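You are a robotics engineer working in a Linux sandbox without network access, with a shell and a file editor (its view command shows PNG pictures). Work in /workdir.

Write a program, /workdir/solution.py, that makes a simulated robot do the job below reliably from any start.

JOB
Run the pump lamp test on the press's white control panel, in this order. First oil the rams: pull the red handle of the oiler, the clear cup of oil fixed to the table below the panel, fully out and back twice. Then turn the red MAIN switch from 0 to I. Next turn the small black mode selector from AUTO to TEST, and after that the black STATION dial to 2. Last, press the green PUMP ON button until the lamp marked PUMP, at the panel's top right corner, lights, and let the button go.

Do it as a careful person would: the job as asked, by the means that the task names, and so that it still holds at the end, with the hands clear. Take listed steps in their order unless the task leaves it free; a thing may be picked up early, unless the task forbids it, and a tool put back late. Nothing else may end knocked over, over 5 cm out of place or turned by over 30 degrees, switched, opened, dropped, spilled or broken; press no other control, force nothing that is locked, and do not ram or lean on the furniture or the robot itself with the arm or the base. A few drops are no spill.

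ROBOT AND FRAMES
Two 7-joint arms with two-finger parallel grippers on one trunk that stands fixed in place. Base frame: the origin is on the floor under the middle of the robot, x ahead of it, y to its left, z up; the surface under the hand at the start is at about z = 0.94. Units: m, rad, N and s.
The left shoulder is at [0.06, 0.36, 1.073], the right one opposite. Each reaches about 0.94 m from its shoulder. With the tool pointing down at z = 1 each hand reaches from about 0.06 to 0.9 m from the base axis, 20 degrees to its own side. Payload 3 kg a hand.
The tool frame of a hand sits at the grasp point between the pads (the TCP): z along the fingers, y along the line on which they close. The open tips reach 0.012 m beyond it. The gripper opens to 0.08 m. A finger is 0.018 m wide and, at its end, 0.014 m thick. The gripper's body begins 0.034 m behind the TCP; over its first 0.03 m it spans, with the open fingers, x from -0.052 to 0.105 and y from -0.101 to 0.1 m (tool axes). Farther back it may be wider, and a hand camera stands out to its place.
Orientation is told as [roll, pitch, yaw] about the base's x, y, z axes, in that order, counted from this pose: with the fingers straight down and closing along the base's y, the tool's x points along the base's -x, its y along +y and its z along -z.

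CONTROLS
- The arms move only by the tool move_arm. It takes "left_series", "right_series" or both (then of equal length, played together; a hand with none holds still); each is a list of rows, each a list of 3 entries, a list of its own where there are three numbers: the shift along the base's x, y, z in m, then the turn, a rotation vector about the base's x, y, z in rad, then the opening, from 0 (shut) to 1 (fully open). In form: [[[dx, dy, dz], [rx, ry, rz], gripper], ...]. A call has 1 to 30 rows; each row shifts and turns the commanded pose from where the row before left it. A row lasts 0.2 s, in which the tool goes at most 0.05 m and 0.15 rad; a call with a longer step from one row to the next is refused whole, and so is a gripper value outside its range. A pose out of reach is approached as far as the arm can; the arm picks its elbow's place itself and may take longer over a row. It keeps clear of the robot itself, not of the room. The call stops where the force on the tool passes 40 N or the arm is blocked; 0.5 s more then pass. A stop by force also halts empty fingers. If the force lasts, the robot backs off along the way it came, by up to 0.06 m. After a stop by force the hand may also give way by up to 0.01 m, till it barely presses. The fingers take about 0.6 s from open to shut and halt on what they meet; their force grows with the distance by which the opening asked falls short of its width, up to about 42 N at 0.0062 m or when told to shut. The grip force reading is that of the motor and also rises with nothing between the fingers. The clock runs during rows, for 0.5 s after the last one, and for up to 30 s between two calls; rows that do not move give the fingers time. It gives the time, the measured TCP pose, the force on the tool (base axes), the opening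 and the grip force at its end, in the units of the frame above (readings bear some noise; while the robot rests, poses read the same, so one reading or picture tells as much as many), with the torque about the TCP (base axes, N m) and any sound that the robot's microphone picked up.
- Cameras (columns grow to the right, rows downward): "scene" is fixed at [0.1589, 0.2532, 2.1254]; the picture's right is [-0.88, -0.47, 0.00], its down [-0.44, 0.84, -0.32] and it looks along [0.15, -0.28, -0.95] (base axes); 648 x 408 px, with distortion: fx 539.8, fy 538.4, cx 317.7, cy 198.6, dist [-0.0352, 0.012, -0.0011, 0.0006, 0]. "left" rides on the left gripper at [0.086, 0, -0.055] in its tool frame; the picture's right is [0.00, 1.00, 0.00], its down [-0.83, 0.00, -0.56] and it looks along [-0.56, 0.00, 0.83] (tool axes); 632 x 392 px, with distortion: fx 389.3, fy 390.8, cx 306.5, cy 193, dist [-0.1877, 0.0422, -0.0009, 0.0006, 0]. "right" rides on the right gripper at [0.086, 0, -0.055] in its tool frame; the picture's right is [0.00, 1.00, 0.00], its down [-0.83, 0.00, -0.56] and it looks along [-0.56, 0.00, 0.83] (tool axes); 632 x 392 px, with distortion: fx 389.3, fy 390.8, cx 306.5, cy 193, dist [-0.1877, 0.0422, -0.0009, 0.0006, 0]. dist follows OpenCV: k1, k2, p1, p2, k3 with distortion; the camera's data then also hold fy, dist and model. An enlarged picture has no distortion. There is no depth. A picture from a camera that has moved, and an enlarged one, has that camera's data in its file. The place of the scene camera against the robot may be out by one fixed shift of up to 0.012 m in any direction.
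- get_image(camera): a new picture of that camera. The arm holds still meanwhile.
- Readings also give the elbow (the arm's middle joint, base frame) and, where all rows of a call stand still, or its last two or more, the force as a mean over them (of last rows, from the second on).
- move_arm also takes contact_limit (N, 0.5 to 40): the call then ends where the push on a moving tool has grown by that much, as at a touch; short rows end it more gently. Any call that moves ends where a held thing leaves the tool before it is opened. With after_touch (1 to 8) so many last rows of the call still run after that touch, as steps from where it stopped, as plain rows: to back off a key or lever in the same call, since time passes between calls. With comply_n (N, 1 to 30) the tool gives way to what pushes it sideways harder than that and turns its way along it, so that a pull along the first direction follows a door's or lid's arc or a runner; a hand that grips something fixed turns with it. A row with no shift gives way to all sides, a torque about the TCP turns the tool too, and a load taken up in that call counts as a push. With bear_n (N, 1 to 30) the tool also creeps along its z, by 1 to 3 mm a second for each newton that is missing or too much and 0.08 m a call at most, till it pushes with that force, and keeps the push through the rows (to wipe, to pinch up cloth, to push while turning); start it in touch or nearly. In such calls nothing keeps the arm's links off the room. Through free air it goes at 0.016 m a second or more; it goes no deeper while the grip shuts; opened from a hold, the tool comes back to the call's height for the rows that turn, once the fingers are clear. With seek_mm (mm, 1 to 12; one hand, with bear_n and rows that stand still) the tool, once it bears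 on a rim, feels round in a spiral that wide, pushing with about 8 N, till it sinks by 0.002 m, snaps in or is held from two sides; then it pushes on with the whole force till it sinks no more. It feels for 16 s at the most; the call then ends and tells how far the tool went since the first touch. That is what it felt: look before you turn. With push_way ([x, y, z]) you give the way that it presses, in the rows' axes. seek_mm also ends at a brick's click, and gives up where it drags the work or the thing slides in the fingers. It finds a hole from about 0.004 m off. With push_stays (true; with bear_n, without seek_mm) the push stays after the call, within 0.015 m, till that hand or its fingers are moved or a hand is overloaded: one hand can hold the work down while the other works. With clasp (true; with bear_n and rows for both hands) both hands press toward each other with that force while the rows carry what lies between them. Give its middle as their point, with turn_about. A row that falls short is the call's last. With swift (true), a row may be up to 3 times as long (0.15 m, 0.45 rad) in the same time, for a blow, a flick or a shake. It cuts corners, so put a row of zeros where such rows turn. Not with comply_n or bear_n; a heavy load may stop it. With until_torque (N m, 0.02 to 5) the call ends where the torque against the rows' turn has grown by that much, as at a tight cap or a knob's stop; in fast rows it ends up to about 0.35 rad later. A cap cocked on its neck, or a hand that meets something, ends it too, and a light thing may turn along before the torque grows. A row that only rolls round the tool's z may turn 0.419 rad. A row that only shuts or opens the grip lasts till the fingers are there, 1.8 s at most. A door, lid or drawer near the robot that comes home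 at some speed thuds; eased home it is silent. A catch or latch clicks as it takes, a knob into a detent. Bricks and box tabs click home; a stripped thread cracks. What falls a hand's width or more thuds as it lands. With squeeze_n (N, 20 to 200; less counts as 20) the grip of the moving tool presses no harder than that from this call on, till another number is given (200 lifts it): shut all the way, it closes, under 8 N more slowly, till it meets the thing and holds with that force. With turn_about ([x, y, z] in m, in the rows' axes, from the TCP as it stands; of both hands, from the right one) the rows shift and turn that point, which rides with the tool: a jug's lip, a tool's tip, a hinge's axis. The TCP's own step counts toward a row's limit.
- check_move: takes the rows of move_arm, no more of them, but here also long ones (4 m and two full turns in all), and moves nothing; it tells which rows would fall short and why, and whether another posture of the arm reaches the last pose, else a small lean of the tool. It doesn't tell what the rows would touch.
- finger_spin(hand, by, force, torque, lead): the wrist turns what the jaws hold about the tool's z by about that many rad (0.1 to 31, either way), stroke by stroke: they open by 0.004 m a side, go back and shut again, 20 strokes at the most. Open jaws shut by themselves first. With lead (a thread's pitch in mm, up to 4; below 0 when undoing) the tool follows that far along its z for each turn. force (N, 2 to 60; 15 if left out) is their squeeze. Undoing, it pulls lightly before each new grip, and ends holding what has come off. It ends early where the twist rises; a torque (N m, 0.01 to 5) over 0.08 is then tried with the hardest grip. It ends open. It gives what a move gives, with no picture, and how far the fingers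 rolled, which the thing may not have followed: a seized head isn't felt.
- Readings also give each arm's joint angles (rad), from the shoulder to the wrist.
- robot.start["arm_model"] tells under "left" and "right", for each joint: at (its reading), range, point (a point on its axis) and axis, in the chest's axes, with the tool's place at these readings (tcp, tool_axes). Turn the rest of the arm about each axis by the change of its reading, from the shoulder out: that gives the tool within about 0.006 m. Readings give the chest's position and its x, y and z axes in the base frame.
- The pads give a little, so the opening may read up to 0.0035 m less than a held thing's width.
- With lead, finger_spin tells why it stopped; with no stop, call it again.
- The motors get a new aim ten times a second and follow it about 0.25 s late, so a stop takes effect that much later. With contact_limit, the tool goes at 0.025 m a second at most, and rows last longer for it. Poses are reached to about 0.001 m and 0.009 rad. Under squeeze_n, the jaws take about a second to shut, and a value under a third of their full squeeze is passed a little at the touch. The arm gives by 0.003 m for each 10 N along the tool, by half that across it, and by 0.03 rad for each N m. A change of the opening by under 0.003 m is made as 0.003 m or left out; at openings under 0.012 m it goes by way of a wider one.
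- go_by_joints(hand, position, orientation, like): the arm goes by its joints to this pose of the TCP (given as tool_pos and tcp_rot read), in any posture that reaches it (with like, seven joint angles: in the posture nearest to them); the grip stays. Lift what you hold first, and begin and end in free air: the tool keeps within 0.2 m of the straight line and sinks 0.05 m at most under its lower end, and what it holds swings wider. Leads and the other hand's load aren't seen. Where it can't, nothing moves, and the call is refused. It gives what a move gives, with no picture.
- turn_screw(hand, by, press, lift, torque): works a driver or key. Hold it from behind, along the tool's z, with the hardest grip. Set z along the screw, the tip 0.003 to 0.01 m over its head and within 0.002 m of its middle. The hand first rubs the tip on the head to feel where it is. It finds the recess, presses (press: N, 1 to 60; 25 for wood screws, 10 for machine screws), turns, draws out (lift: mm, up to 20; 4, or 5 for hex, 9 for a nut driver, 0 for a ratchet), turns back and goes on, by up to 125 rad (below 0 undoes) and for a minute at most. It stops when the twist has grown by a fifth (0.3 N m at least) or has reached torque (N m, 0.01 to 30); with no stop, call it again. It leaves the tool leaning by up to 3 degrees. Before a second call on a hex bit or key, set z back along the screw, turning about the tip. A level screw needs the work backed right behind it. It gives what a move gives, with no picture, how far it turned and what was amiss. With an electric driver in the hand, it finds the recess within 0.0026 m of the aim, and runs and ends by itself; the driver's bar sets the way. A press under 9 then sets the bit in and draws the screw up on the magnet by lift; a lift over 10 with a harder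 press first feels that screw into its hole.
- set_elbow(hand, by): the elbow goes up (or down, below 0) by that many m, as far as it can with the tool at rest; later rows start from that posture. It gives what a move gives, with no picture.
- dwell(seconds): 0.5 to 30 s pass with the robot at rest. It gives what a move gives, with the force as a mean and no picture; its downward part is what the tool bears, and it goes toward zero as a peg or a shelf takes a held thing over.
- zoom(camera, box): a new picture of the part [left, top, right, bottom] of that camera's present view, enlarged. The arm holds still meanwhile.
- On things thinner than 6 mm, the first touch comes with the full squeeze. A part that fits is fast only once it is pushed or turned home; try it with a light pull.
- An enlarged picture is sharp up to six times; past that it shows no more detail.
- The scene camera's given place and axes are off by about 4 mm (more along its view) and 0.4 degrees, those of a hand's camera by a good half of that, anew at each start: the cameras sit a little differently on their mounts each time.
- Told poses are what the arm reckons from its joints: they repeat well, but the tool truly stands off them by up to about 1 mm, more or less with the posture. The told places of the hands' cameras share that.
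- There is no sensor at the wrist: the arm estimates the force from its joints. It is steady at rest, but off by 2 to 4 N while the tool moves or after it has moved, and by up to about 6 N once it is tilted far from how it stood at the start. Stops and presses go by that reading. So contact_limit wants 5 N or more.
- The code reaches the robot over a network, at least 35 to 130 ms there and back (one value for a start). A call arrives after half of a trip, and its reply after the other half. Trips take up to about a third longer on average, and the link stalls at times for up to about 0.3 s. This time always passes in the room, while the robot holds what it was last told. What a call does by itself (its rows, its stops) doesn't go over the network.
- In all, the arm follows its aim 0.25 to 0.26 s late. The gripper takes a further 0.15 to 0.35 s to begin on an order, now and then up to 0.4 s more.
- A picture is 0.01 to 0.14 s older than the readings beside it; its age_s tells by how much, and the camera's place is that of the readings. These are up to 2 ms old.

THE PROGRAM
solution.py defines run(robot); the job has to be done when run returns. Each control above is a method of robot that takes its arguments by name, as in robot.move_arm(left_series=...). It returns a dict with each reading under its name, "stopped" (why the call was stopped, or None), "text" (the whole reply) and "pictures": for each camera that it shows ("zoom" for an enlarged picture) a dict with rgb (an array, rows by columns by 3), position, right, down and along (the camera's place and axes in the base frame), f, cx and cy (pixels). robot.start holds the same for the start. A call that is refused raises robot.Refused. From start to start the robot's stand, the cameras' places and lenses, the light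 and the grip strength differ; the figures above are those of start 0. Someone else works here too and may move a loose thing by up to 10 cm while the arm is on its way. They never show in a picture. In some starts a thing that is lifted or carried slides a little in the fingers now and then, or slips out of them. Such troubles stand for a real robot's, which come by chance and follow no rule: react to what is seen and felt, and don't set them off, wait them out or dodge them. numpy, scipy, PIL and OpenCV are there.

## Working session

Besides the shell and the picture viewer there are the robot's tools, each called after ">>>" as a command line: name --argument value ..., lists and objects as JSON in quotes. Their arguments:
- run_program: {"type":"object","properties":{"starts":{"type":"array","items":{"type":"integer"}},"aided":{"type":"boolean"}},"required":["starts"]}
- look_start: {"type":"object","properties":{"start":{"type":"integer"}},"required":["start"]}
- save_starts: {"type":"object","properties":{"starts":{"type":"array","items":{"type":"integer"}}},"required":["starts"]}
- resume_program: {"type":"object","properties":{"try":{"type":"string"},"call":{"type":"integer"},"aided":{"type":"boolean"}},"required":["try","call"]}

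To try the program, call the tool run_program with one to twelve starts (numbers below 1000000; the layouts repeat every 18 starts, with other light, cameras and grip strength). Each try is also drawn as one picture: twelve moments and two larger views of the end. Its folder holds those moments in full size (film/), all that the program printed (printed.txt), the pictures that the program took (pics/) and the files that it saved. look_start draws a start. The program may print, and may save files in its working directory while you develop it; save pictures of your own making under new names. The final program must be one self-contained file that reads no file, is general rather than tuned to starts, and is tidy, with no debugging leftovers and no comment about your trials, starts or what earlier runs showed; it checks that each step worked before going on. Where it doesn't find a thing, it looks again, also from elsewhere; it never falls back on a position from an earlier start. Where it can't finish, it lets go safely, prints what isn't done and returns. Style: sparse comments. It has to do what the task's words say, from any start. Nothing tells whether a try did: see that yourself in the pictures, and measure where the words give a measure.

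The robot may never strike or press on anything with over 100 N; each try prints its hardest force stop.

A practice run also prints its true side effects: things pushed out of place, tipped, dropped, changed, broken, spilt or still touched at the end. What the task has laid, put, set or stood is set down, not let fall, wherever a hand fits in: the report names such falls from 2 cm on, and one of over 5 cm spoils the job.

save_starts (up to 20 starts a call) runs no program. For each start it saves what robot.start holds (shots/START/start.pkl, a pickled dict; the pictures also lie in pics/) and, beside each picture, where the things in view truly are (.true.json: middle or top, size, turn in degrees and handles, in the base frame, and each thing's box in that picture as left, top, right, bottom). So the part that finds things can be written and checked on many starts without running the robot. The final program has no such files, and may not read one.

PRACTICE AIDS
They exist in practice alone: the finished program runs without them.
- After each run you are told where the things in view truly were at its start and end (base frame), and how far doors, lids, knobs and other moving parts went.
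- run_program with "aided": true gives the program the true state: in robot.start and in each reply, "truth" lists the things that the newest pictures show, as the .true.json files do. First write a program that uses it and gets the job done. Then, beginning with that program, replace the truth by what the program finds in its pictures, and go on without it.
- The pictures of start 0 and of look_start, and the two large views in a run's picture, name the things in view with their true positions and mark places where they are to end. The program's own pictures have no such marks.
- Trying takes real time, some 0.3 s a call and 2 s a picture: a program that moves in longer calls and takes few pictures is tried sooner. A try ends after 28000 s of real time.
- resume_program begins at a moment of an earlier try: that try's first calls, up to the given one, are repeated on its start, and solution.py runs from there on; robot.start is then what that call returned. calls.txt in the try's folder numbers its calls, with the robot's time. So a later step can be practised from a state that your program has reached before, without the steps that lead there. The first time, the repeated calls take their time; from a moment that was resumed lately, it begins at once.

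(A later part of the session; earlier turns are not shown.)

View /workdir/tmp/m_left.png

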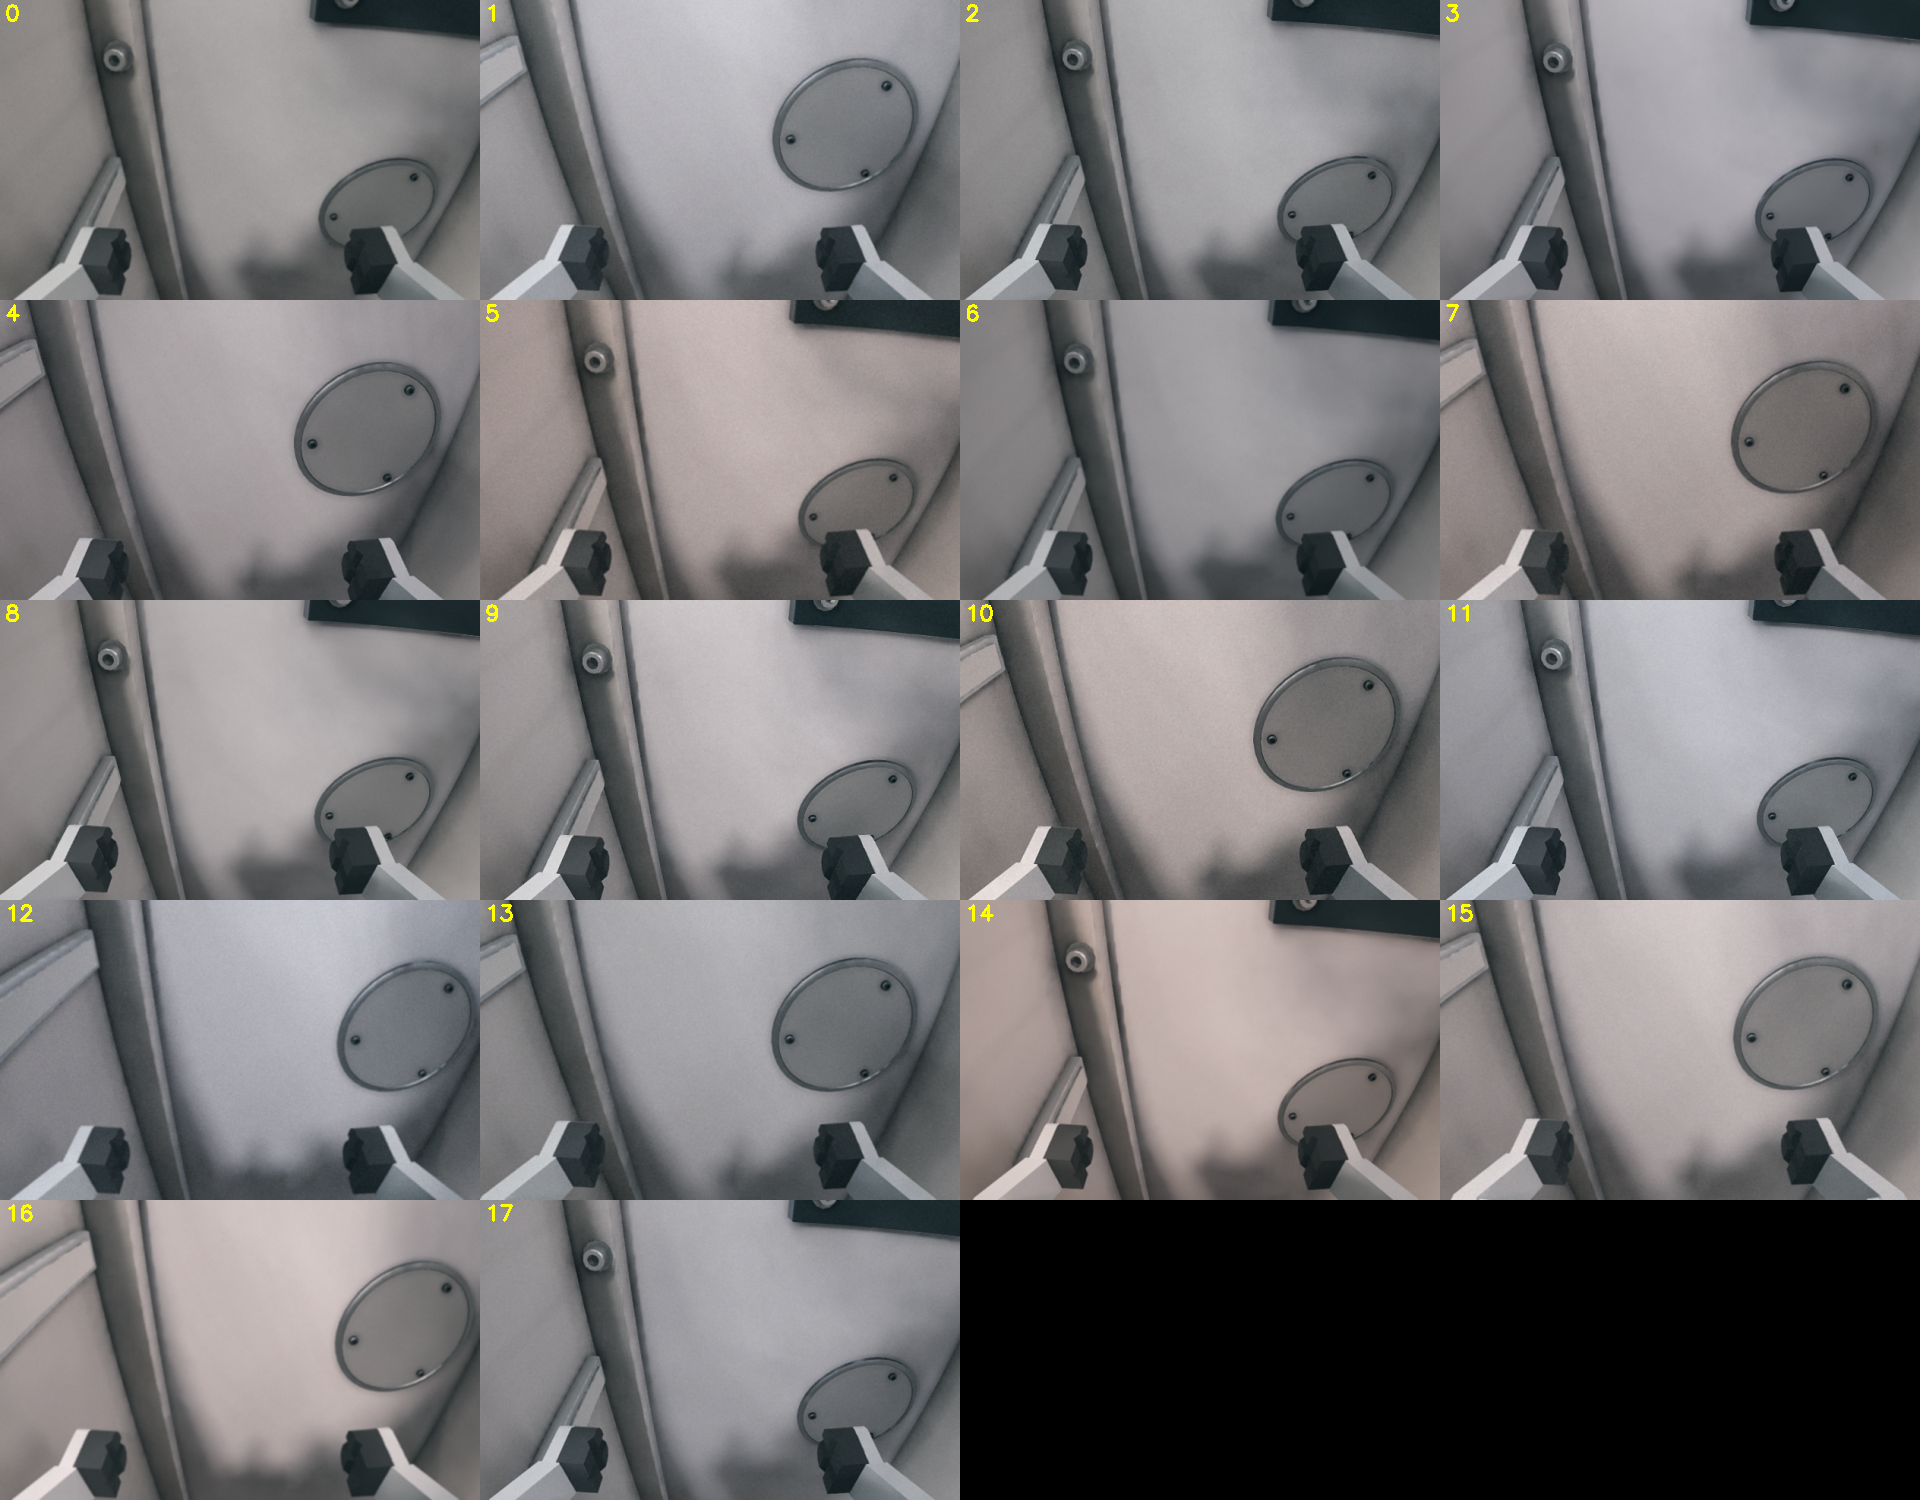

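```bash
cd /workdir; cat > tmp/base.py <<'E'
import pickle
import numpy as np
import cv2
from scipy.spatial.transform import Rotation as Rot
np.set_printoptions(precision=4,suppress=True,linewidth=200)
DOWN=np.diag([-1.,1,-1])
def face(roll=0,pitch=0,yaw=0):
    return Rot.from_euler('xyz',[roll,pitch,yaw],degrees=True).as_matrix()@np.array([[0,0,1.],[0,-1,0],[1,0,0]])
class Arm:
    def __init__(s,robot):
        s.r=robot; s.last=robot.start; s.grip=min(1.0,robot.start['right_gripper_width']/0.08); s.n=0
    @property
    def p(s): return np.array(s.last['right_tool_pos'])
    @property
    def R(s): return Rot.from_euler('xyz',s.last['right_tcp_rot']).as_matrix()@DOWN
    def log(s,tag):
        l=s.last
        print(tag,'t',l['clock'],'p',s.p,'rpy',Rot.from_matrix(s.R@face().T).as_euler('xyz',degrees=True).round(1),'F',l['right_wrist_force'],'T',l['right_wrist_torque'],'w',l['right_gripper_width'],'gf',l['right_grip_force'],'q',l['right_joint angles'],'stop',l['stopped'])
        ex=[x for x in l['text'].split('\n') if not x.startswith(('left_','right_','chest','clock','truth'))]
        if ex: print('     ',ex)
    def rows(s,rows,tag='',**k):
        s.last=s.r.move_arm(right_series=rows,**k); s.grip=rows[-1][2]; s.log(tag); return s.last
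    def go(s,p=None,R=None,grip=None,step=0.03,rstep=0.12,tag='go',**k):
        p=s.p if p is None else np.array(p,float); R=s.R if R is None else R
        g=s.grip if grip is None else grip
        d=p-s.p; rv=Rot.from_matrix(R@s.R.T).as_rotvec()
        n=int(max(1,np.ceil(np.linalg.norm(d)/step),np.ceil(np.linalg.norm(rv)/rstep)))
        rows=[[list(map(float,d/n)),list(map(float,rv/n)),g]]*n
        for i in range(0,n,30):
            s.rows(rows[i:i+30],tag,**k)
            if s.last['stopped']: break
        return s.last
    def shot(s,name,cam='right'):
        r=s.r.get_image(camera=cam); pic=r['pictures'][cam]
        pickle.dump(dict(pic=pic,truth=r.get('truth'),p=s.p,R=s.R),open(name+'.pkl','wb'))
        cv2.imwrite(name+'.png',pic['rgb'][...,::-1]); return r
E
cat tmp/base.py > solution.py; cat >> solution.py <<'E'
def run(robot):
    a=Arm(robot)
    print(robot.start.keys())
    a.go([0.33,-0.15,1.42],face(0,90,100))
    a.go([0.33,-0.15,1.42],face(0,90,30))
    print(a.last.keys(), a.last['pictures'].keys())
    a.go([0.35,-0.12,1.42],face(0,30,15))
    a.shot('v0')
    a.go([0.35,-0.10,1.42],face(0,-10,5))
    a.shot('v1')
    a.go([0.35,-0.08,1.40],face(0,-30,0))
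    a.shot('v2')
    a.go([0.38,-0.08,1.30],face(0,-20,0))
    a.shot('v3')
    a.go([0.38,-0.02,1.30],face(0,0,40))
    a.shot('v4')
    a.go([0.28,-0.02,1.22],face(0,30,30))
    a.shot('v5')
    a.go([0.26,0.08,1.08],face(0,45,0))
    a.shot('v6')
E
```

```text
(no output)
```

>>> run_program --starts '[0]' --aided true

```text
start 0: the program ran to its end; ended at 13 s after 16 calls; force stops 0; side effects: none; picture: runs/003_start0/film.png
truly, at the start (base frame, m): oiler handle middle [0.325, 0.08, 0.985], slid to -0.0 (shut 0.0, open 0.035); main switch middle [0.537, -0.116, 1.216], turned to -90.0 degrees (shut -90.0, open 0.0); mode selector middle [0.535, 0.067, 1.265], turned to -40.0 degrees (shut -40.0, open 40.0); station selector middle [0.537, -0.024, 1.216], turned to 60.0 degrees (shut -60.0, open 60.0); pump on button middle [0.544, 0.067, 1.345], slid to -0.0 (shut 0.0, open 0.005); ram up button middle [0.544, -0.116, 1.345], slid to -0.0 (shut 0.0, open 0.005); pump off button middle [0.544, -0.024, 1.345], slid to -0.0 (shut 0.0, open 0.005); ram down button middle [0.544, -0.207, 1.345], slid to -0.0 (shut 0.0, open 0.005); cycle button middle [0.544, 0.067, 1.216], slid to -0.0 (shut 0.0, open 0.005); oiler lid middle [0.4, 0.08, 1.144], turned 0.0 degrees; emergency stop button middle [0.527, -0.207, 1.216], slid to 0.0 (shut 0.0, open 0.008); oil pad tin middle [0.6, -0.03, 0.948], turned 0.0 degrees
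truly, at the end (base frame, m): oiler handle middle [0.325, 0.08, 0.985], slid to -0.0 (shut 0.0, open 0.035); main switch middle [0.537, -0.116, 1.216], turned to -90.0 degrees (shut -90.0, open 0.0); mode selector middle [0.535, 0.067, 1.265], turned to -40.0 degrees (shut -40.0, open 40.0); station selector middle [0.537, -0.024, 1.216], turned to 60.0 degrees (shut -60.0, open 60.0); pump on button middle [0.544, 0.067, 1.345], slid to -0.0 (shut 0.0, open 0.005); ram up button middle [0.544, -0.116, 1.345], slid to -0.0 (shut 0.0, open 0.005); ram down button middle [0.544, -0.207, 1.345], slid to -0.0 (shut 0.0, open 0.005); pump off button middle [0.544, -0.024, 1.345], slid to -0.0 (shut 0.0, open 0.005); emergency stop button middle [0.527, -0.207, 1.216], slid to 0.0 (shut 0.0, open 0.008); oiler lid middle [0.4, 0.08, 1.144], turned 0.0 degrees; oil pad tin middle [0.6, -0.03, 0.948], turned 0.0 degrees
truly, parts that move: oiler handle slides from 0 (shut) to 35 (open) mm: -0 at the start, -0 to -0 on the way, -0 at the end; main switch turns from -90 (shut) to 0 (open) degrees: -90 at the start, -90 to -90 on the way, -90 at the end; mode selector turns from -40 (shut) to 40 (open) degrees: -40 at the start, -40 to -40 on the way, -40 at the end; station selector turns from -60 (shut) to 60 (open) degrees: 60 at the start, 60 to 60 on the way, 60 at the end; pump on button slides from 0 (shut) to 5 (open) mm: -0 at the start, -0 to -0 on the way, -0 at the end; ram up button slides from 0 (shut) to 5 (open) mm: -0 at the start, -0 to -0 on the way, -0 at the end; pump off button slides from 0 (shut) to 5 (open) mm: -0 at the start, -0 to -0 on the way, -0 at the end; ram down button slides from 0 (shut) to 5 (open) mm: -0 at the start, -0 to -0 on the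 way, -0 at the end
y 0.003 m and 0.087 rad)', "right joints allow a turn about the tool's z of: [0.0, -6.283]"]
go t 8.2 p [ 0.3348 -0.1426  1.4176] rpy [-6.1 74.2 20.7] F [-1.7, 1.2, -0.4] T [-0.2, -0.11, 0.0] w 0.08 gf 0.1 q [-2.124, -1.391, -0.003, 1.618, 1.541, 2.978, 2.07] stop None
      ['right hand out of reach, approached as far as the arm can: row 1 (row 1: joint 7 at its end (1 is at the shoulder); short by 0.004 m and 0.105 rad)', "right joints allow a turn about the tool's z of: [0.0, -6.283]"]
go t 9.1 p [ 0.3346 -0.1428  1.4177] rpy [-6.9 73.8 19.6] F [-0.6, 1.3, -0.8] T [-0.26, -0.09, -0.03] w 0.08 gf 0.0 q [-2.124, -1.395, -0.007, 1.623, 1.541, 2.972, 2.075] stop None
      ['right hand out of reach, approached as far as the arm can: row 1 (row 1: joint 7 at its end (1 is at the shoulder); short by 0.004 m and 0.105 rad)', "right joints allow a turn about the tool's z of: [0.0, -6.283]"]
go t 10.1 p [ 0.3345 -0.1423  1.416 ] rpy [-6.9 73.8 19.7] F [-1.1, 1.3, -0.8] T [-0.29, -0.19, -0.02] w 0.08 gf 0.1 q [-2.124, -1.401, -0.007, 1.63, 1.536, 2.974, 2.07] stop None
      ['right hand out of reach, approached as far as the arm can: row 1 (row 1: joint 7 at its end (1 is at the shoulder); short by 0.009 m and 0.122 rad)', "right joints allow a turn about the tool's z of: [0.0, -6.283]"]
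go t 11.1 p [ 0.3353 -0.1415  1.415 ] rpy [-8.4 73.2 18.2] F [-0.8, 0.7, -0.5] T [-0.2, -0.06, 0.08] w 0.08 gf 0.0 q [-2.142, -1.41, -0.023, 1.642, 1.559, 2.979, 2.075] stop None
      ['right hand out of reach, approached as far as the arm can: row 1 (row 1: joint 7 at its end (1 is at the shoulder); short by 0.014 m and 0.122 rad)', "right joints allow a turn about the tool's z of: [0.0, -5.76]"]
go t 12.0 p [ 0.3344 -0.1392  1.4107] rpy [-8.4 73.2 18.2] F [-0.7, 0.2, -0.1] T [-0.05, -0.12, 0.13] w 0.08 gf 0.0 q [-2.138, -1.424, -0.024, 1.656, 1.55, 2.981, 2.07] stop None
      ['right hand out of reach, approached as far as the arm can: row 1 (row 1: joint 7 at its end (1 is at the shoulder); short by 0.025 m and 0.087 rad)', "right joints allow a turn about the tool's z of: [0.0, -5.76]"]
go t 12.9 p [ 0.3328 -0.1365  1.4044] rpy [-9.5 72.9 17. ] F [0.4, -0.5, 0.7] T [-0.11, 0.06, 0.06] w 0.08 gf 0.1 q [-2.086, -1.449, 0.0, 1.684, 1.501, 2.937, 2.07] stop None
      ["right hand out of reach, approached as far as the arm can: row 1 (row 1: the arm would meet the robot's body; short by 0.022 m and 0.035 rad)", "right joints allow a turn about the tool's z of: [0.0, -6.283]"]
```

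```bash
cd /workdir; head -c 2500 runs/003_start0/printed.txt; ls runs/003_start0 runs/003_start0/*/; cat tmp/base.py > solution.py; cat >> solution.py <<'E'
def run(robot):
    a=Arm(robot)
    a.go([0.33,-0.15,1.40],face(0,90,270))
    a.go([0.33,-0.15,1.36],face(0,80,350))
    a.go([0.37,-0.12,1.38],face(0,30,15))
    a.shot('v0')
    a.go([0.37,-0.10,1.42],face(0,-10,5))
    a.shot('v1')
    a.go([0.37,-0.08,1.42],face(0,-30,0))
    a.shot('v2')
    a.go([0.40,-0.08,1.32],face(0,-20,0))
    a.shot('v3')
    a.go([0.40,-0.02,1.30],face(0,0,30))
    a.shot('v4')
    a.go([0.28,-0.02,1.22],face(0,30,30))
    a.shot('v5')
    a.go([0.26,0.08,1.08],face(0,45,0))
    a.shot('v6')
E
```

```text
dict_keys(['stopped', 'text', 'clock', 'left_tool_pos', 'left_tcp_rot', 'left_wrist_force', 'left_wrist_torque', 'left_gripper_width', 'left_grip_force', 'left_joint angles', 'left_elbow', 'right_tool_pos', 'right_tcp_rot', 'right_wrist_force', 'right_wrist_torque', 'right_gripper_width', 'right_grip_force', 'right_joint angles', 'right_elbow', 'chest position', 'chest axes', 'truth', 'pictures', 'arm_model'])
go t 3.1 p [ 0.33   -0.1511  1.4206] rpy [-135.    89.8  -35.3] F [-0.8, -0.3, -0.4] T [-0.04, -0.11, -0.06] w 0.08 gf 0.0 q [0.435, -0.454, 0.136, 1.592, 0.061, 1.998, 1.984] stop None
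      ["right joints allow a turn about the tool's z of: [0.175, -6.283]"]
go t 5.9 p [ 0.3304 -0.1493  1.4183] rpy [-180.    89.9 -149.7] F [-1.1, 0.7, -0.2] T [-0.09, -0.07, 0.01] w 0.08 gf 0.0 q [-1.639, -1.192, 0.407, 1.422, 0.99, 2.69, 2.072] stop None
      ["right joints allow a turn about the tool's z of: [0.175, -6.283]"]
dict_keys(['stopped', 'text', 'clock', 'left_tool_pos', 'left_tcp_rot', 'left_wrist_force', 'left_wrist_torque', 'left_gripper_width', 'left_grip_force', 'left_joint angles', 'left_elbow', 'right_tool_pos', 'right_tcp_rot', 'right_wrist_force', 'right_wrist_torque', 'right_gripper_width', 'right_grip_force', 'right_joint angles', 'right_elbow', "right joints allow a turn about the tool's z of", 'chest position', 'chest axes', 'truth', 'pictures']) dict_keys([])
go t 7.2 p [ 0.3354 -0.1414  1.4188] rpy [-6.7 74.7 20.2] F [-1.2, 0.9, -0.5] T [-0.19, -0.07, -0.08] w 0.08 gf 0.1 q [-2.126, -1.386, -0.003, 1.604, 1.541, 2.981, 2.07] stop None
      ['right hand out of reach, approached as far as the arm can: row 3 (row 3: joint 7 at its end (1 is at the shoulder); short by 0.003 m and 0.087 rad)', "right joints allow a turn about the tool's z of: [0.0, -6.283]"]
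go t 8.2 p [ 0.3348 -0.1426  1.4176] rpy [-6.1 74.2 20.7] F [-1.7, 1.2, -0.4] T [-0.2, -0.11, 0.0] w 0.08 gf 0.1 q [-2.124, -1.391, -0.003, 1.618, 1.541, 2.978, 2.07] stop None
      ['right hand out of reach, approached as far as the arm can: row 1 (row 1: joint 7 at its end (1 is at the shoulder); short by 0.004 m and 0.105 rad)', "right joints allow a turn about the tool's z of: [0.0, -6.283]"]
go t 9.1 p [ 0.3346 -0.1428  1.4177] rpy [-6.9 73.8 19.6] F [-0.6, 1.3, -0.8] T [-0.26, -0.09, -0.03] w 0.08 gf 0.0 q [-2.124, -1.395, -0.007, 1.623, 1.541, 2.972, 2.075] stop None
      ['right hand out of reach, approached as far as the arm can: row 1 (row 1: joint 7 at its end (1 is at the shruns/003_start0:
calls.txt
film
film.png
pics
printed.txt
solution.py
v0.pkl
v0.png
v1.pkl
v1.png
v2.pkl
v2.png
v3.pkl
v3.png
v4.pkl
v4.png
v5.pkl
v5.png
v6.pkl
v6.png

runs/003_start0/film/:
00_0s.png
01_0s.png
02_6s.png
03_6s.png
04_6s.png
05_6s.png
06_11s.png
07_11s.png
08_11s.png
09_11s.png
10_13s.png
11_13s.png

runs/003_start0/pics/:
000_left.json
000_left.png
000_right.json
000_right.png
000_scene.json
000_scene.png
005_right.json
005_right.png
007_right.json
007_right.png
009_right.json
009_right.png
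011_right.json
011_right.png
014_right.json
014_right.png
016_right.json
016_right.png
018_right.json
018_right.png
```

>>> run_program --starts '[0]' --aided true

```text
start 0: the program ran to its end; ended at 20 s after 16 calls; force stops 0; side effects: none; picture: runs/004_start0/film.png
truly, at the start (base frame, m): oiler handle middle [0.325, 0.08, 0.985], slid to -0.0 (shut 0.0, open 0.035); main switch middle [0.537, -0.116, 1.216], turned to -90.0 degrees (shut -90.0, open 0.0); mode selector middle [0.535, 0.067, 1.265], turned to -40.0 degrees (shut -40.0, open 40.0); station selector middle [0.537, -0.024, 1.216], turned to 60.0 degrees (shut -60.0, open 60.0); pump on button middle [0.544, 0.067, 1.345], slid to -0.0 (shut 0.0, open 0.005); ram up button middle [0.544, -0.116, 1.345], slid to -0.0 (shut 0.0, open 0.005); pump off button middle [0.544, -0.024, 1.345], slid to -0.0 (shut 0.0, open 0.005); ram down button middle [0.544, -0.207, 1.345], slid to -0.0 (shut 0.0, open 0.005); cycle button middle [0.544, 0.067, 1.216], slid to -0.0 (shut 0.0, open 0.005); oiler lid middle [0.4, 0.08, 1.144], turned 0.0 degrees; emergency stop button middle [0.527, -0.207, 1.216], slid to 0.0 (shut 0.0, open 0.008); oil pad tin middle [0.6, -0.03, 0.948], turned 0.0 degrees
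truly, at the end (base frame, m): oiler handle middle [0.325, 0.08, 0.985], slid to -0.0 (shut 0.0, open 0.035); main switch middle [0.537, -0.116, 1.216], turned to -90.0 degrees (shut -90.0, open 0.0); mode selector middle [0.535, 0.067, 1.265], turned to -40.0 degrees (shut -40.0, open 40.0); station selector middle [0.537, -0.024, 1.216], turned to 60.0 degrees (shut -60.0, open 60.0); pump on button middle [0.544, 0.067, 1.345], slid to -0.0 (shut 0.0, open 0.005); oiler lid middle [0.4, 0.08, 1.144], turned 0.0 degrees; punch drawer middle [0.394, -0.105, 0.8], slid to 0.0 (shut 0.0, open 0.4); oil pad tin middle [0.6, -0.03, 0.948], turned 0.0 degrees; pump off button middle [0.544, -0.024, 1.345], slid to -0.0 (shut 0.0, open 0.005); emergency stop button middle [0.527, -0.207, 1.216], slid to 0.0 (shut 0.0, open 0.008); ram up button middle [0.544, -0.116, 1.345], slid to -0.0 (shut 0.0, open 0.005); felt oiling block middle [0.59, -0.18, 0.961], turned 80.0 degrees
truly, parts that move: oiler handle slides from 0 (shut) to 35 (open) mm: -0 at the start, -0 to -0 on the way, -0 at the end; main switch turns from -90 (shut) to 0 (open) degrees: -90 at the start, -90 to -90 on the way, -90 at the end; mode selector turns from -40 (shut) to 40 (open) degrees: -40 at the start, -40 to -40 on the way, -40 at the end; station selector turns from -60 (shut) to 60 (open) degrees: 60 at the start, 60 to 60 on the way, 60 at the end; pump on button slides from 0 (shut) to 5 (open) mm: -0 at the start, -0 to -0 on the way, -0 at the end; ram up button slides from 0 (shut) to 5 (open) mm: -0 at the start, -0 to -0 on the way, -0 at the end; pump off button slides from 0 (shut) to 5 (open) mm: -0 at the start, -0 to -0 on the way, -0 at the end; ram down button slides from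 0 (shut) to 5 (open) mm: -0 at the start, -0 to -0 on the way, -0 at the end
go t 3.5 p [ 0.3315 -0.1498  1.3997] rpy [-123.7   89.8  146.8] F [-0.2, 0.4, 1.2] T [-0.04, 0.03, 0.01] w 0.08 gf 0.0 q [1.005, -0.497, -0.208, 1.681, -0.103, 1.95, -0.794] stop None
      ["right joints allow a turn about the tool's z of: [3.142, -3.84]"]
go t 6.7 p [ 0.3295 -0.1505  1.3607] rpy [ 0.6 79.9 -9.6] F [-0.5, -0.8, -0.7] T [0.03, -0.05, -0.07] w 0.08 gf 0.0 q [1.323, -0.682, -0.311, 1.923, -0.372, 1.801, -1.988] stop None
      ["right joints allow a turn about the tool's z of: [5.934, -2.443]"]
go t 9.2 p [ 0.3703 -0.1192  1.3793] rpy [ 0.1 30.  15. ] F [0.3, 0.8, -1.2] T [-0.2, -0.2, -0.19] w 0.08 gf 0.0 q [1.328, -0.977, -0.264, 2.398, -1.089, 1.072, -2.075] stop None
      ["right joints allow a turn about the tool's z of: [5.585, -1.571]"]
go t 11.2 p [ 0.3688 -0.1005  1.4209] rpy [  0.4 -10.2   5.1] F [1.1, 0.9, 0.0] T [-0.1, -0.1, -0.08] w 0.08 gf 0.0 q [1.093, -0.906, -0.073, 2.517, -1.873, 0.979, -1.393] stop None
      ["right joints allow a turn about the tool's z of: [4.189, -2.269]"]
go t 12.6 p [ 0.3707 -0.0797  1.4193] rpy [ -0.3 -29.8  -0.2] F [1.3, -0.8, 1.8] T [-0.04, 0.09, -0.09] w 0.08 gf 0.1 q [1.009, -0.773, 0.042, 2.567, -2.204, 1.244, -1.094] stop None
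      ["right joints allow a turn about the tool's z of: [3.84, -3.491]"]
go t 14.2 p [ 0.3996 -0.0807  1.3201] rpy [  0.  -20.2   0.1] F [0.8, 0.3, 1.9] T [-0.12, 0.04, -0.2] w 0.08 gf 0.1 q [1.016, -0.71, -0.003, 2.676, -2.143, 1.236, -0.976] stop None
      ["right joints allow a turn about the tool's z of: [3.665, -2.793]"]
go t 16.1 p [ 0.4002 -0.0199  1.3005] rpy [ 0.  0. 30.] F [-1.1, -0.1, -0.7] T [-0.05, -0.08, -0.14] w 0.08 gf 0.0 q [1.147, -0.705, -0.298, 2.513, -2.257, 0.51, -1.028] stop None
      ["right joints allow a turn about the tool's z of: [4.014, -3.665]"]
go t 17.9 p [ 0.2802 -0.0201  1.2191] rpy [-0.3 30.1 29.9] F [-0.1, 0.1, -1.4] T [-0.05, -0.13, -0.08] w 0.08 gf 0.1 q [1.218, -0.899, -0.11, 2.751, -1.157, 0.644, -1.812] stop None
      ["right joints allow a turn about the tool's z of: [5.585, -1.92]"]
go t 19.8 p [0.2595 0.0796 1.0802] rpy [ 0.1 44.8 -0.3] F [0.1, 0.7, -0.3] T [0.0, 0.05, -0.16] w 0.08 gf 0.0 q [1.166, -0.25, 0.19, 2.429, -0.908, 0.991, -1.244] stop None
      ["right joints allow a turn about the tool's z of: [3.316, -2.443]"]
```

```bash
cd /workdir; cat > tmp/tile.py <<'E'
import sys,cv2,numpy as np
out=sys.argv[1];cols=int(sys.argv[2]);ims=[cv2.imread(f) for f in sys.argv[3:]]
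h=max(i.shape[0] for i in ims);w=max(i.shape[1] for i in ims)
ims=[cv2.copyMakeBorder(i,0,h-i.shape[0],0,w-i.shape[1],0) for i in ims]
for i,f in zip(ims,sys.argv[3:]): cv2.putText(i,'/'.join(f.split('/')[-3:])[-34:],(5,15),0,0.45,(255,0,255),1)
while len(ims)%cols: ims.append(ims[0]*0)
cv2.imwrite(out,np.vstack([np.hstack(ims[i:i+cols]) for i in range(0,len(ims),cols)]))
E
python3 tmp/tile.py tmp/t.png 3 runs/004_start0/v?.png
```

```text
(no output)
```

View /workdir/tmp/t.png

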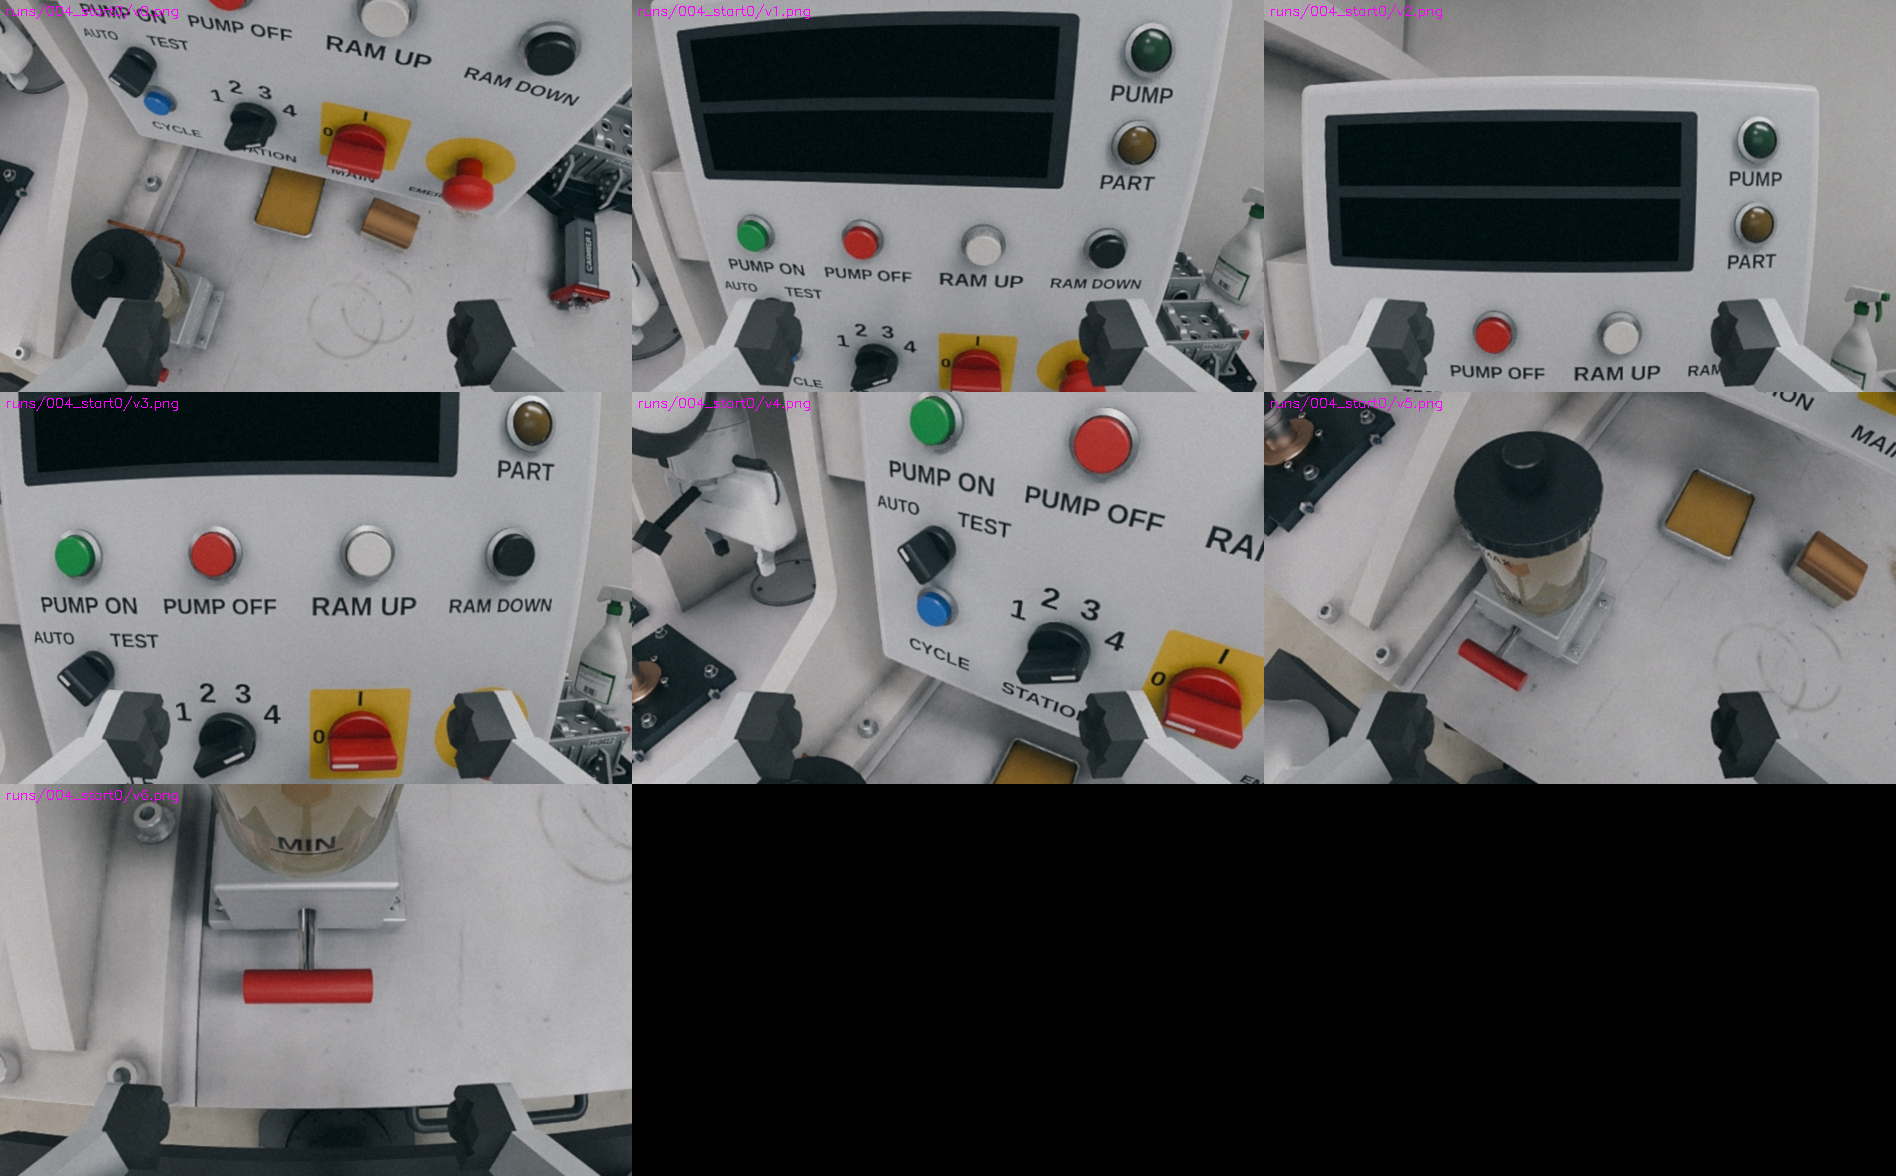

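View /workdir/runs/004_start0/film.png

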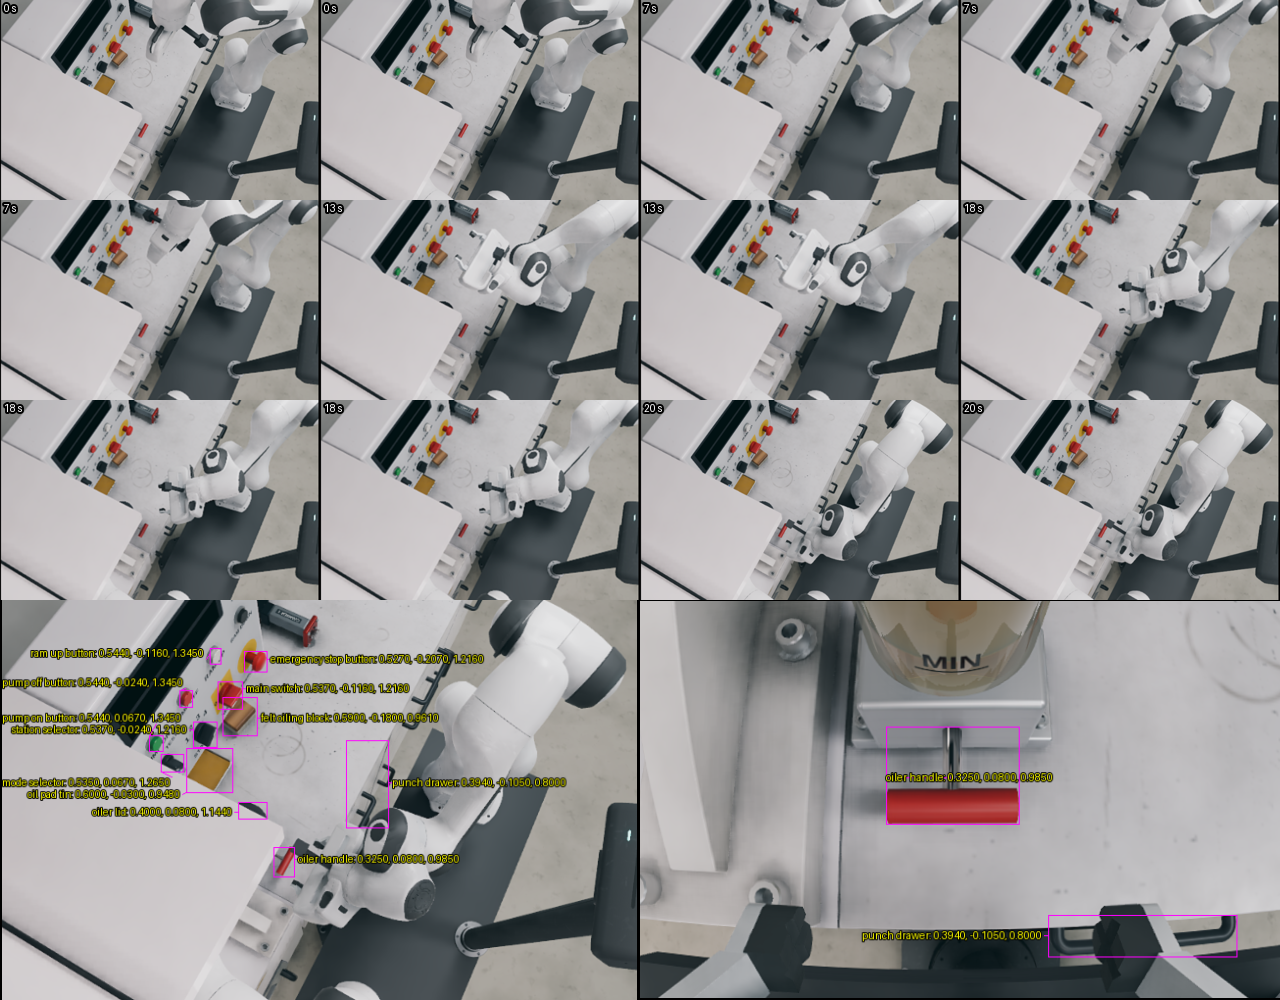

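```bash
cd /workdir; cat tmp/base.py > solution.py; python3 - <<'E'
s=open('solution.py').read()
s=s.replace("'truth'))]","'truth','right joints'))]")
open('solution.py','w').write(s); open('tmp/base.py','w').write(s)
E
cat >> solution.py <<'E'
def truth(r,name):
    for t in r.get('truth',[]):
        if t['name']==name: return t
def now(a,name):
    r=a.r.get_image(camera='right'); t=truth(r,name); print('   NOW',name,t and t['now'])
def run(robot):
    a=Arm(robot)
    T={t['name']:t for t in robot.start['truth']}
    H=lambda n:np.array(T[n]['handles'][0])
    X=np.array([1.,0,0])
    a.go([0.33,-0.15,1.40],face(0,90,270))
    a.go([0.33,-0.15,1.36],face(0,80,350))
    a.go([0.28,-0.06,1.22],face(0,40,10))
    h=H('oiler handle'); R=face(0,33,0)
    a.go(h-R[:,2]*0.07+[0,0,0.04],R)
    a.go(h-R[:,2]*0.04,R)
    a.shot('o0')
    a.go(h,R,step=0.01,contact_limit=8)
    a.go(grip=0)
    a.shot('o1')
    for k in range(8):
        a.rows([[[-0.005,0,0],[0,0,0],0]],'pull')
    now(a,'oiler handle')
    for k in range(8):
        a.rows([[[0.005,0,0],[0,0,0],0]],'push')
    now(a,'oiler handle')
    a.rows([[[-0.002,0,0],[0,0,0],0]]*19,'pull2')
    now(a,'oiler handle')
    a.rows([[[0.002,0,0],[0,0,0],0]]*19,'push2')
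    now(a,'oiler handle')
    a.go(grip=1)
    a.go(h-R[:,2]*0.06,R)
    a.go([0.28,-0.06,1.22],face(0,30,10))
    a.go([0.42,-0.10,1.26],face(0,0,0))
    for n,a0,a1 in [('main switch',-90,0),('mode selector',-40,40),('station selector',60,-20)]:
        h=H(n)
        a.go(h-X*0.05+[0,0,0.01],face(a0),grip=0.5)
        a.go(h-X*0.04,face(a0))
        a.shot(n[:4]+'0')
        a.go(h,face(a0),step=0.005,contact_limit=8)
        a.go(grip=0)
        a.shot(n[:4]+'1')
        for an in np.arange(a0,a1+np.sign(a1-a0),10*np.sign(a1-a0))[1:]:
            a.go(h,face(an),tag='turn')
        now(a,n)
        a.go(grip=0.5)
        a.go(h-X*0.05,face(a1))
        a.shot(n[:4]+'2')
    h=H('pump on button')
    a.go([0.40,-0.12,1.42],face(0,-20,0))
    a.shot('lamp0')
    a.go(h-X*0.05,face(0),grip=0)
    a.go(h-X*0.02,face(0))
    a.shot('b0')
    for k in range(16):
        a.rows([[[0.001,0,0],[0,0,0],0]],'press')
    now(a,'pump on button')
    a.shot('b1'); a.shot('b1s','scene')
    a.go(h-X*0.05,face(0))
    a.go([0.40,-0.12,1.42],face(0,-20,0))
    a.shot('lamp1')
    a.last=robot.dwell(seconds=10); a.log('dwell')
    a.shot('lamp2')
E
```

```text
(no output)
```

>>> run_program --starts '[5]' --aided true

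```text
start 5: the program ran to its end; ended at 130 s after 119 calls; force stops 0; side effects: none; picture: runs/005_start5/film.png
truly, at the start (base frame, m): oiler handle middle [0.325, 0.08, 0.985], slid to -0.0 (shut 0.0, open 0.035); main switch middle [0.537, -0.116, 1.216], turned to -90.0 degrees (shut -90.0, open 0.0); mode selector middle [0.535, 0.067, 1.265], turned to -40.0 degrees (shut -40.0, open 40.0); station selector middle [0.537, -0.024, 1.216], turned to 60.0 degrees (shut -60.0, open 60.0); pump on button middle [0.544, 0.067, 1.345], slid to -0.0 (shut 0.0, open 0.005); ram up button middle [0.544, -0.116, 1.345], slid to -0.0 (shut 0.0, open 0.005); ram down button middle [0.544, -0.207, 1.345], slid to -0.0 (shut 0.0, open 0.005); pump off button middle [0.544, -0.024, 1.345], slid to -0.0 (shut 0.0, open 0.005); cycle button middle [0.544, 0.067, 1.216], slid to -0.0 (shut 0.0, open 0.005); oiler lid middle [0.4, 0.08, 1.144], turned 0.0 degrees; emergency stop button middle [0.527, -0.207, 1.216], slid to 0.0 (shut 0.0, open 0.008); oil pad tin middle [0.6, -0.03, 0.948], turned 0.0 degrees
truly, at the end (base frame, m): oiler handle middle [0.325, 0.08, 0.985], slid to -0.0 (shut 0.0, open 0.035); main switch middle [0.537, -0.116, 1.216], turned to -0.1 degrees (shut -90.0, open 0.0); mode selector middle [0.535, 0.067, 1.265], turned to 39.5 degrees (shut -40.0, open 40.0); station selector middle [0.537, -0.024, 1.216], turned to -19.9 degrees (shut -60.0, open 60.0); pump on button middle [0.544, 0.067, 1.345], slid to -0.0 (shut 0.0, open 0.005); ram up button middle [0.544, -0.116, 1.345], slid to -0.0 (shut 0.0, open 0.005); ram down button middle [0.544, -0.207, 1.345], slid to -0.0 (shut 0.0, open 0.005); pump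 off button middle [0.544, -0.024, 1.345], slid to -0.0 (shut 0.0, open 0.005); emergency stop button middle [0.527, -0.207, 1.216], slid to 0.0 (shut 0.0, open 0.008); oiler lid middle [0.4, 0.08, 1.144], turned 0.0 degrees; oil pad tin middle [0.6, -0.03, 0.948], turned 0.0 degrees
truly, parts that move: oiler handle slides from 0 (shut) to 35 (open) mm: -0 at the start, -0 to -0 on the way, -0 at the end; main switch turns from -90 (shut) to 0 (open) degrees: -90 at the start, -90 to -0.1 on the way, -0.1 at the end; mode selector turns from -40 (shut) to 40 (open) degrees: -40 at the start, -40 to 39.5 on the way, 39.5 at the end; station selector turns from -60 (shut) to 60 (open) degrees: 60 at the start, -19.9 to 60 on the way, -19.9 at the end; pump on button slides from 0 (shut) to 5 (open) mm: -0 at the start, -0 to 5 on the way, -0 at the end; ram up button slides from 0 (shut) to 5 (open) mm: -0 at the start, -0 to -0 on the way, -0 at the end; ram down button slides from 0 (shut) to 5 (open) mm: -0 at the start, -0 to -0 on the way, -0 at the end; pump off button slides from 0 (shut) to 5 (open) mm: -0 at the start, -0 to -0 on the way, -0 at the end
 -0. ] F [-2.3, -1.9, 2.1] T [0.05, 0.2, -0.02] w 0.0 gf 16.6 q [0.531, -0.152, 0.363, 1.981, -1.735, 0.904, -1.23] stop None
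press t 108.9 p [0.5252 0.0661 1.3451] rpy [-0.2 -0.  -0. ] F [-2.9, -1.4, 2.2] T [0.05, 0.18, -0.08] w 0.0 gf 17.0 q [0.529, -0.15, 0.363, 1.981, -1.735, 0.902, -1.23] stop None
press t 109.7 p [0.5263 0.0667 1.3451] rpy [-0.2 -0.  -0. ] F [-3.3, -2.0, 1.3] T [0.02, 0.11, -0.08] w 0.0 gf 17.4 q [0.529, -0.148, 0.363, 1.977, -1.737, 0.904, -1.23] stop None
press t 110.6 p [0.5266 0.0667 1.3451] rpy [-0.2 -0.   0.1] F [-3.5, -0.7, 1.5] T [0.02, 0.12, -0.09] w 0.0 gf 16.8 q [0.529, -0.148, 0.361, 1.977, -1.737, 0.902, -1.23] stop None
press t 111.4 p [0.5271 0.0665 1.345 ] rpy [-0.2 -0.   0.1] F [-3.8, -0.4, 1.4] T [0.03, 0.11, -0.07] w 0.0 gf 17.1 q [0.529, -0.147, 0.361, 1.976, -1.737, 0.901, -1.23] stop None
press t 112.1 p [0.5282 0.0666 1.3452] rpy [-0.2 -0.   0.1] F [-4.5, 0.4, 1.5] T [0.02, 0.11, -0.04] w 0.0 gf 16.8 q [0.527, -0.145, 0.36, 1.974, -1.738, 0.899, -1.23] stop None
press t 112.9 p [0.5289 0.0665 1.345 ] rpy [-0.2 -0.   0.1] F [-4.3, -0.2, 1.7] T [0.03, 0.13, 0.02] w 0.0 gf 16.8 q [0.527, -0.143, 0.36, 1.972, -1.74, 0.899, -1.229] stop None
      ['heard: click']
press t 113.7 p [0.5294 0.0666 1.3451] rpy [-0.2 -0.   0. ] F [-4.5, 0.1, 1.6] T [0.02, 0.16, -0.01] w 0.0 gf 16.2 q [0.527, -0.141, 0.36, 1.972, -1.74, 0.897, -1.229] stop None
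press t 114.4 p [0.5304 0.0664 1.3452] rpy [-0.2 -0.  -0. ] F [-8.1, -2.7, 0.0] T [-0.01, 0.09, 0.0] w 0.0 gf 16.5 q [0.525, -0.14, 0.36, 1.969, -1.74, 0.897, -1.23] stop None
press t 115.2 p [0.5304 0.0664 1.3452] rpy [-0.2 -0.  -0. ] F [-8.0, -2.7, 0.3] T [-0.02, 0.1, -0.01] w 0.0 gf 16.5 q [0.525, -0.14, 0.36, 1.969, -1.74, 0.899, -1.23] stop None
press t 116.0 p [0.5305 0.0664 1.3452] rpy [-0.2 -0.   0.1] F [-11.4, -3.6, -0.3] T [-0.01, 0.1, 0.0] w 0.0 gf 16.0 q [0.525, -0.138, 0.36, 1.969, -1.742, 0.897, -1.23] stop None
   NOW pump on button 0.005
go t 117.2 p [0.4926 0.0668 1.3444] rpy [-0.2 -0.1  0. ] F [0.9, -1.2, 1.4] T [0.1, 0.22, 0.02] w 0.0 gf 16.7 q [0.55, -0.215, 0.389, 2.044, -1.696, 0.937, -1.234] stop None
go t 119.3 p [ 0.3989 -0.1191  1.4193] rpy [  0.3 -19.9   0.1] F [0.1, -0.6, 3.3] T [0.02, 0.33, 0.0] w 0.0 gf 16.5 q [0.567, -0.867, 0.182, 2.513, -2.03, 0.789, -1.061] stop None
dwell t 130.0 p [ 0.399  -0.1196  1.4196] rpy [  0.4 -19.8  -0.2] F [0.0, -0.5, 3.0] T [0.01, 0.3, 0.01] w 0.0 gf 15.9 q [0.565, -0.867, 0.183, 2.513, -2.025, 0.791, -1.065] stop None
```

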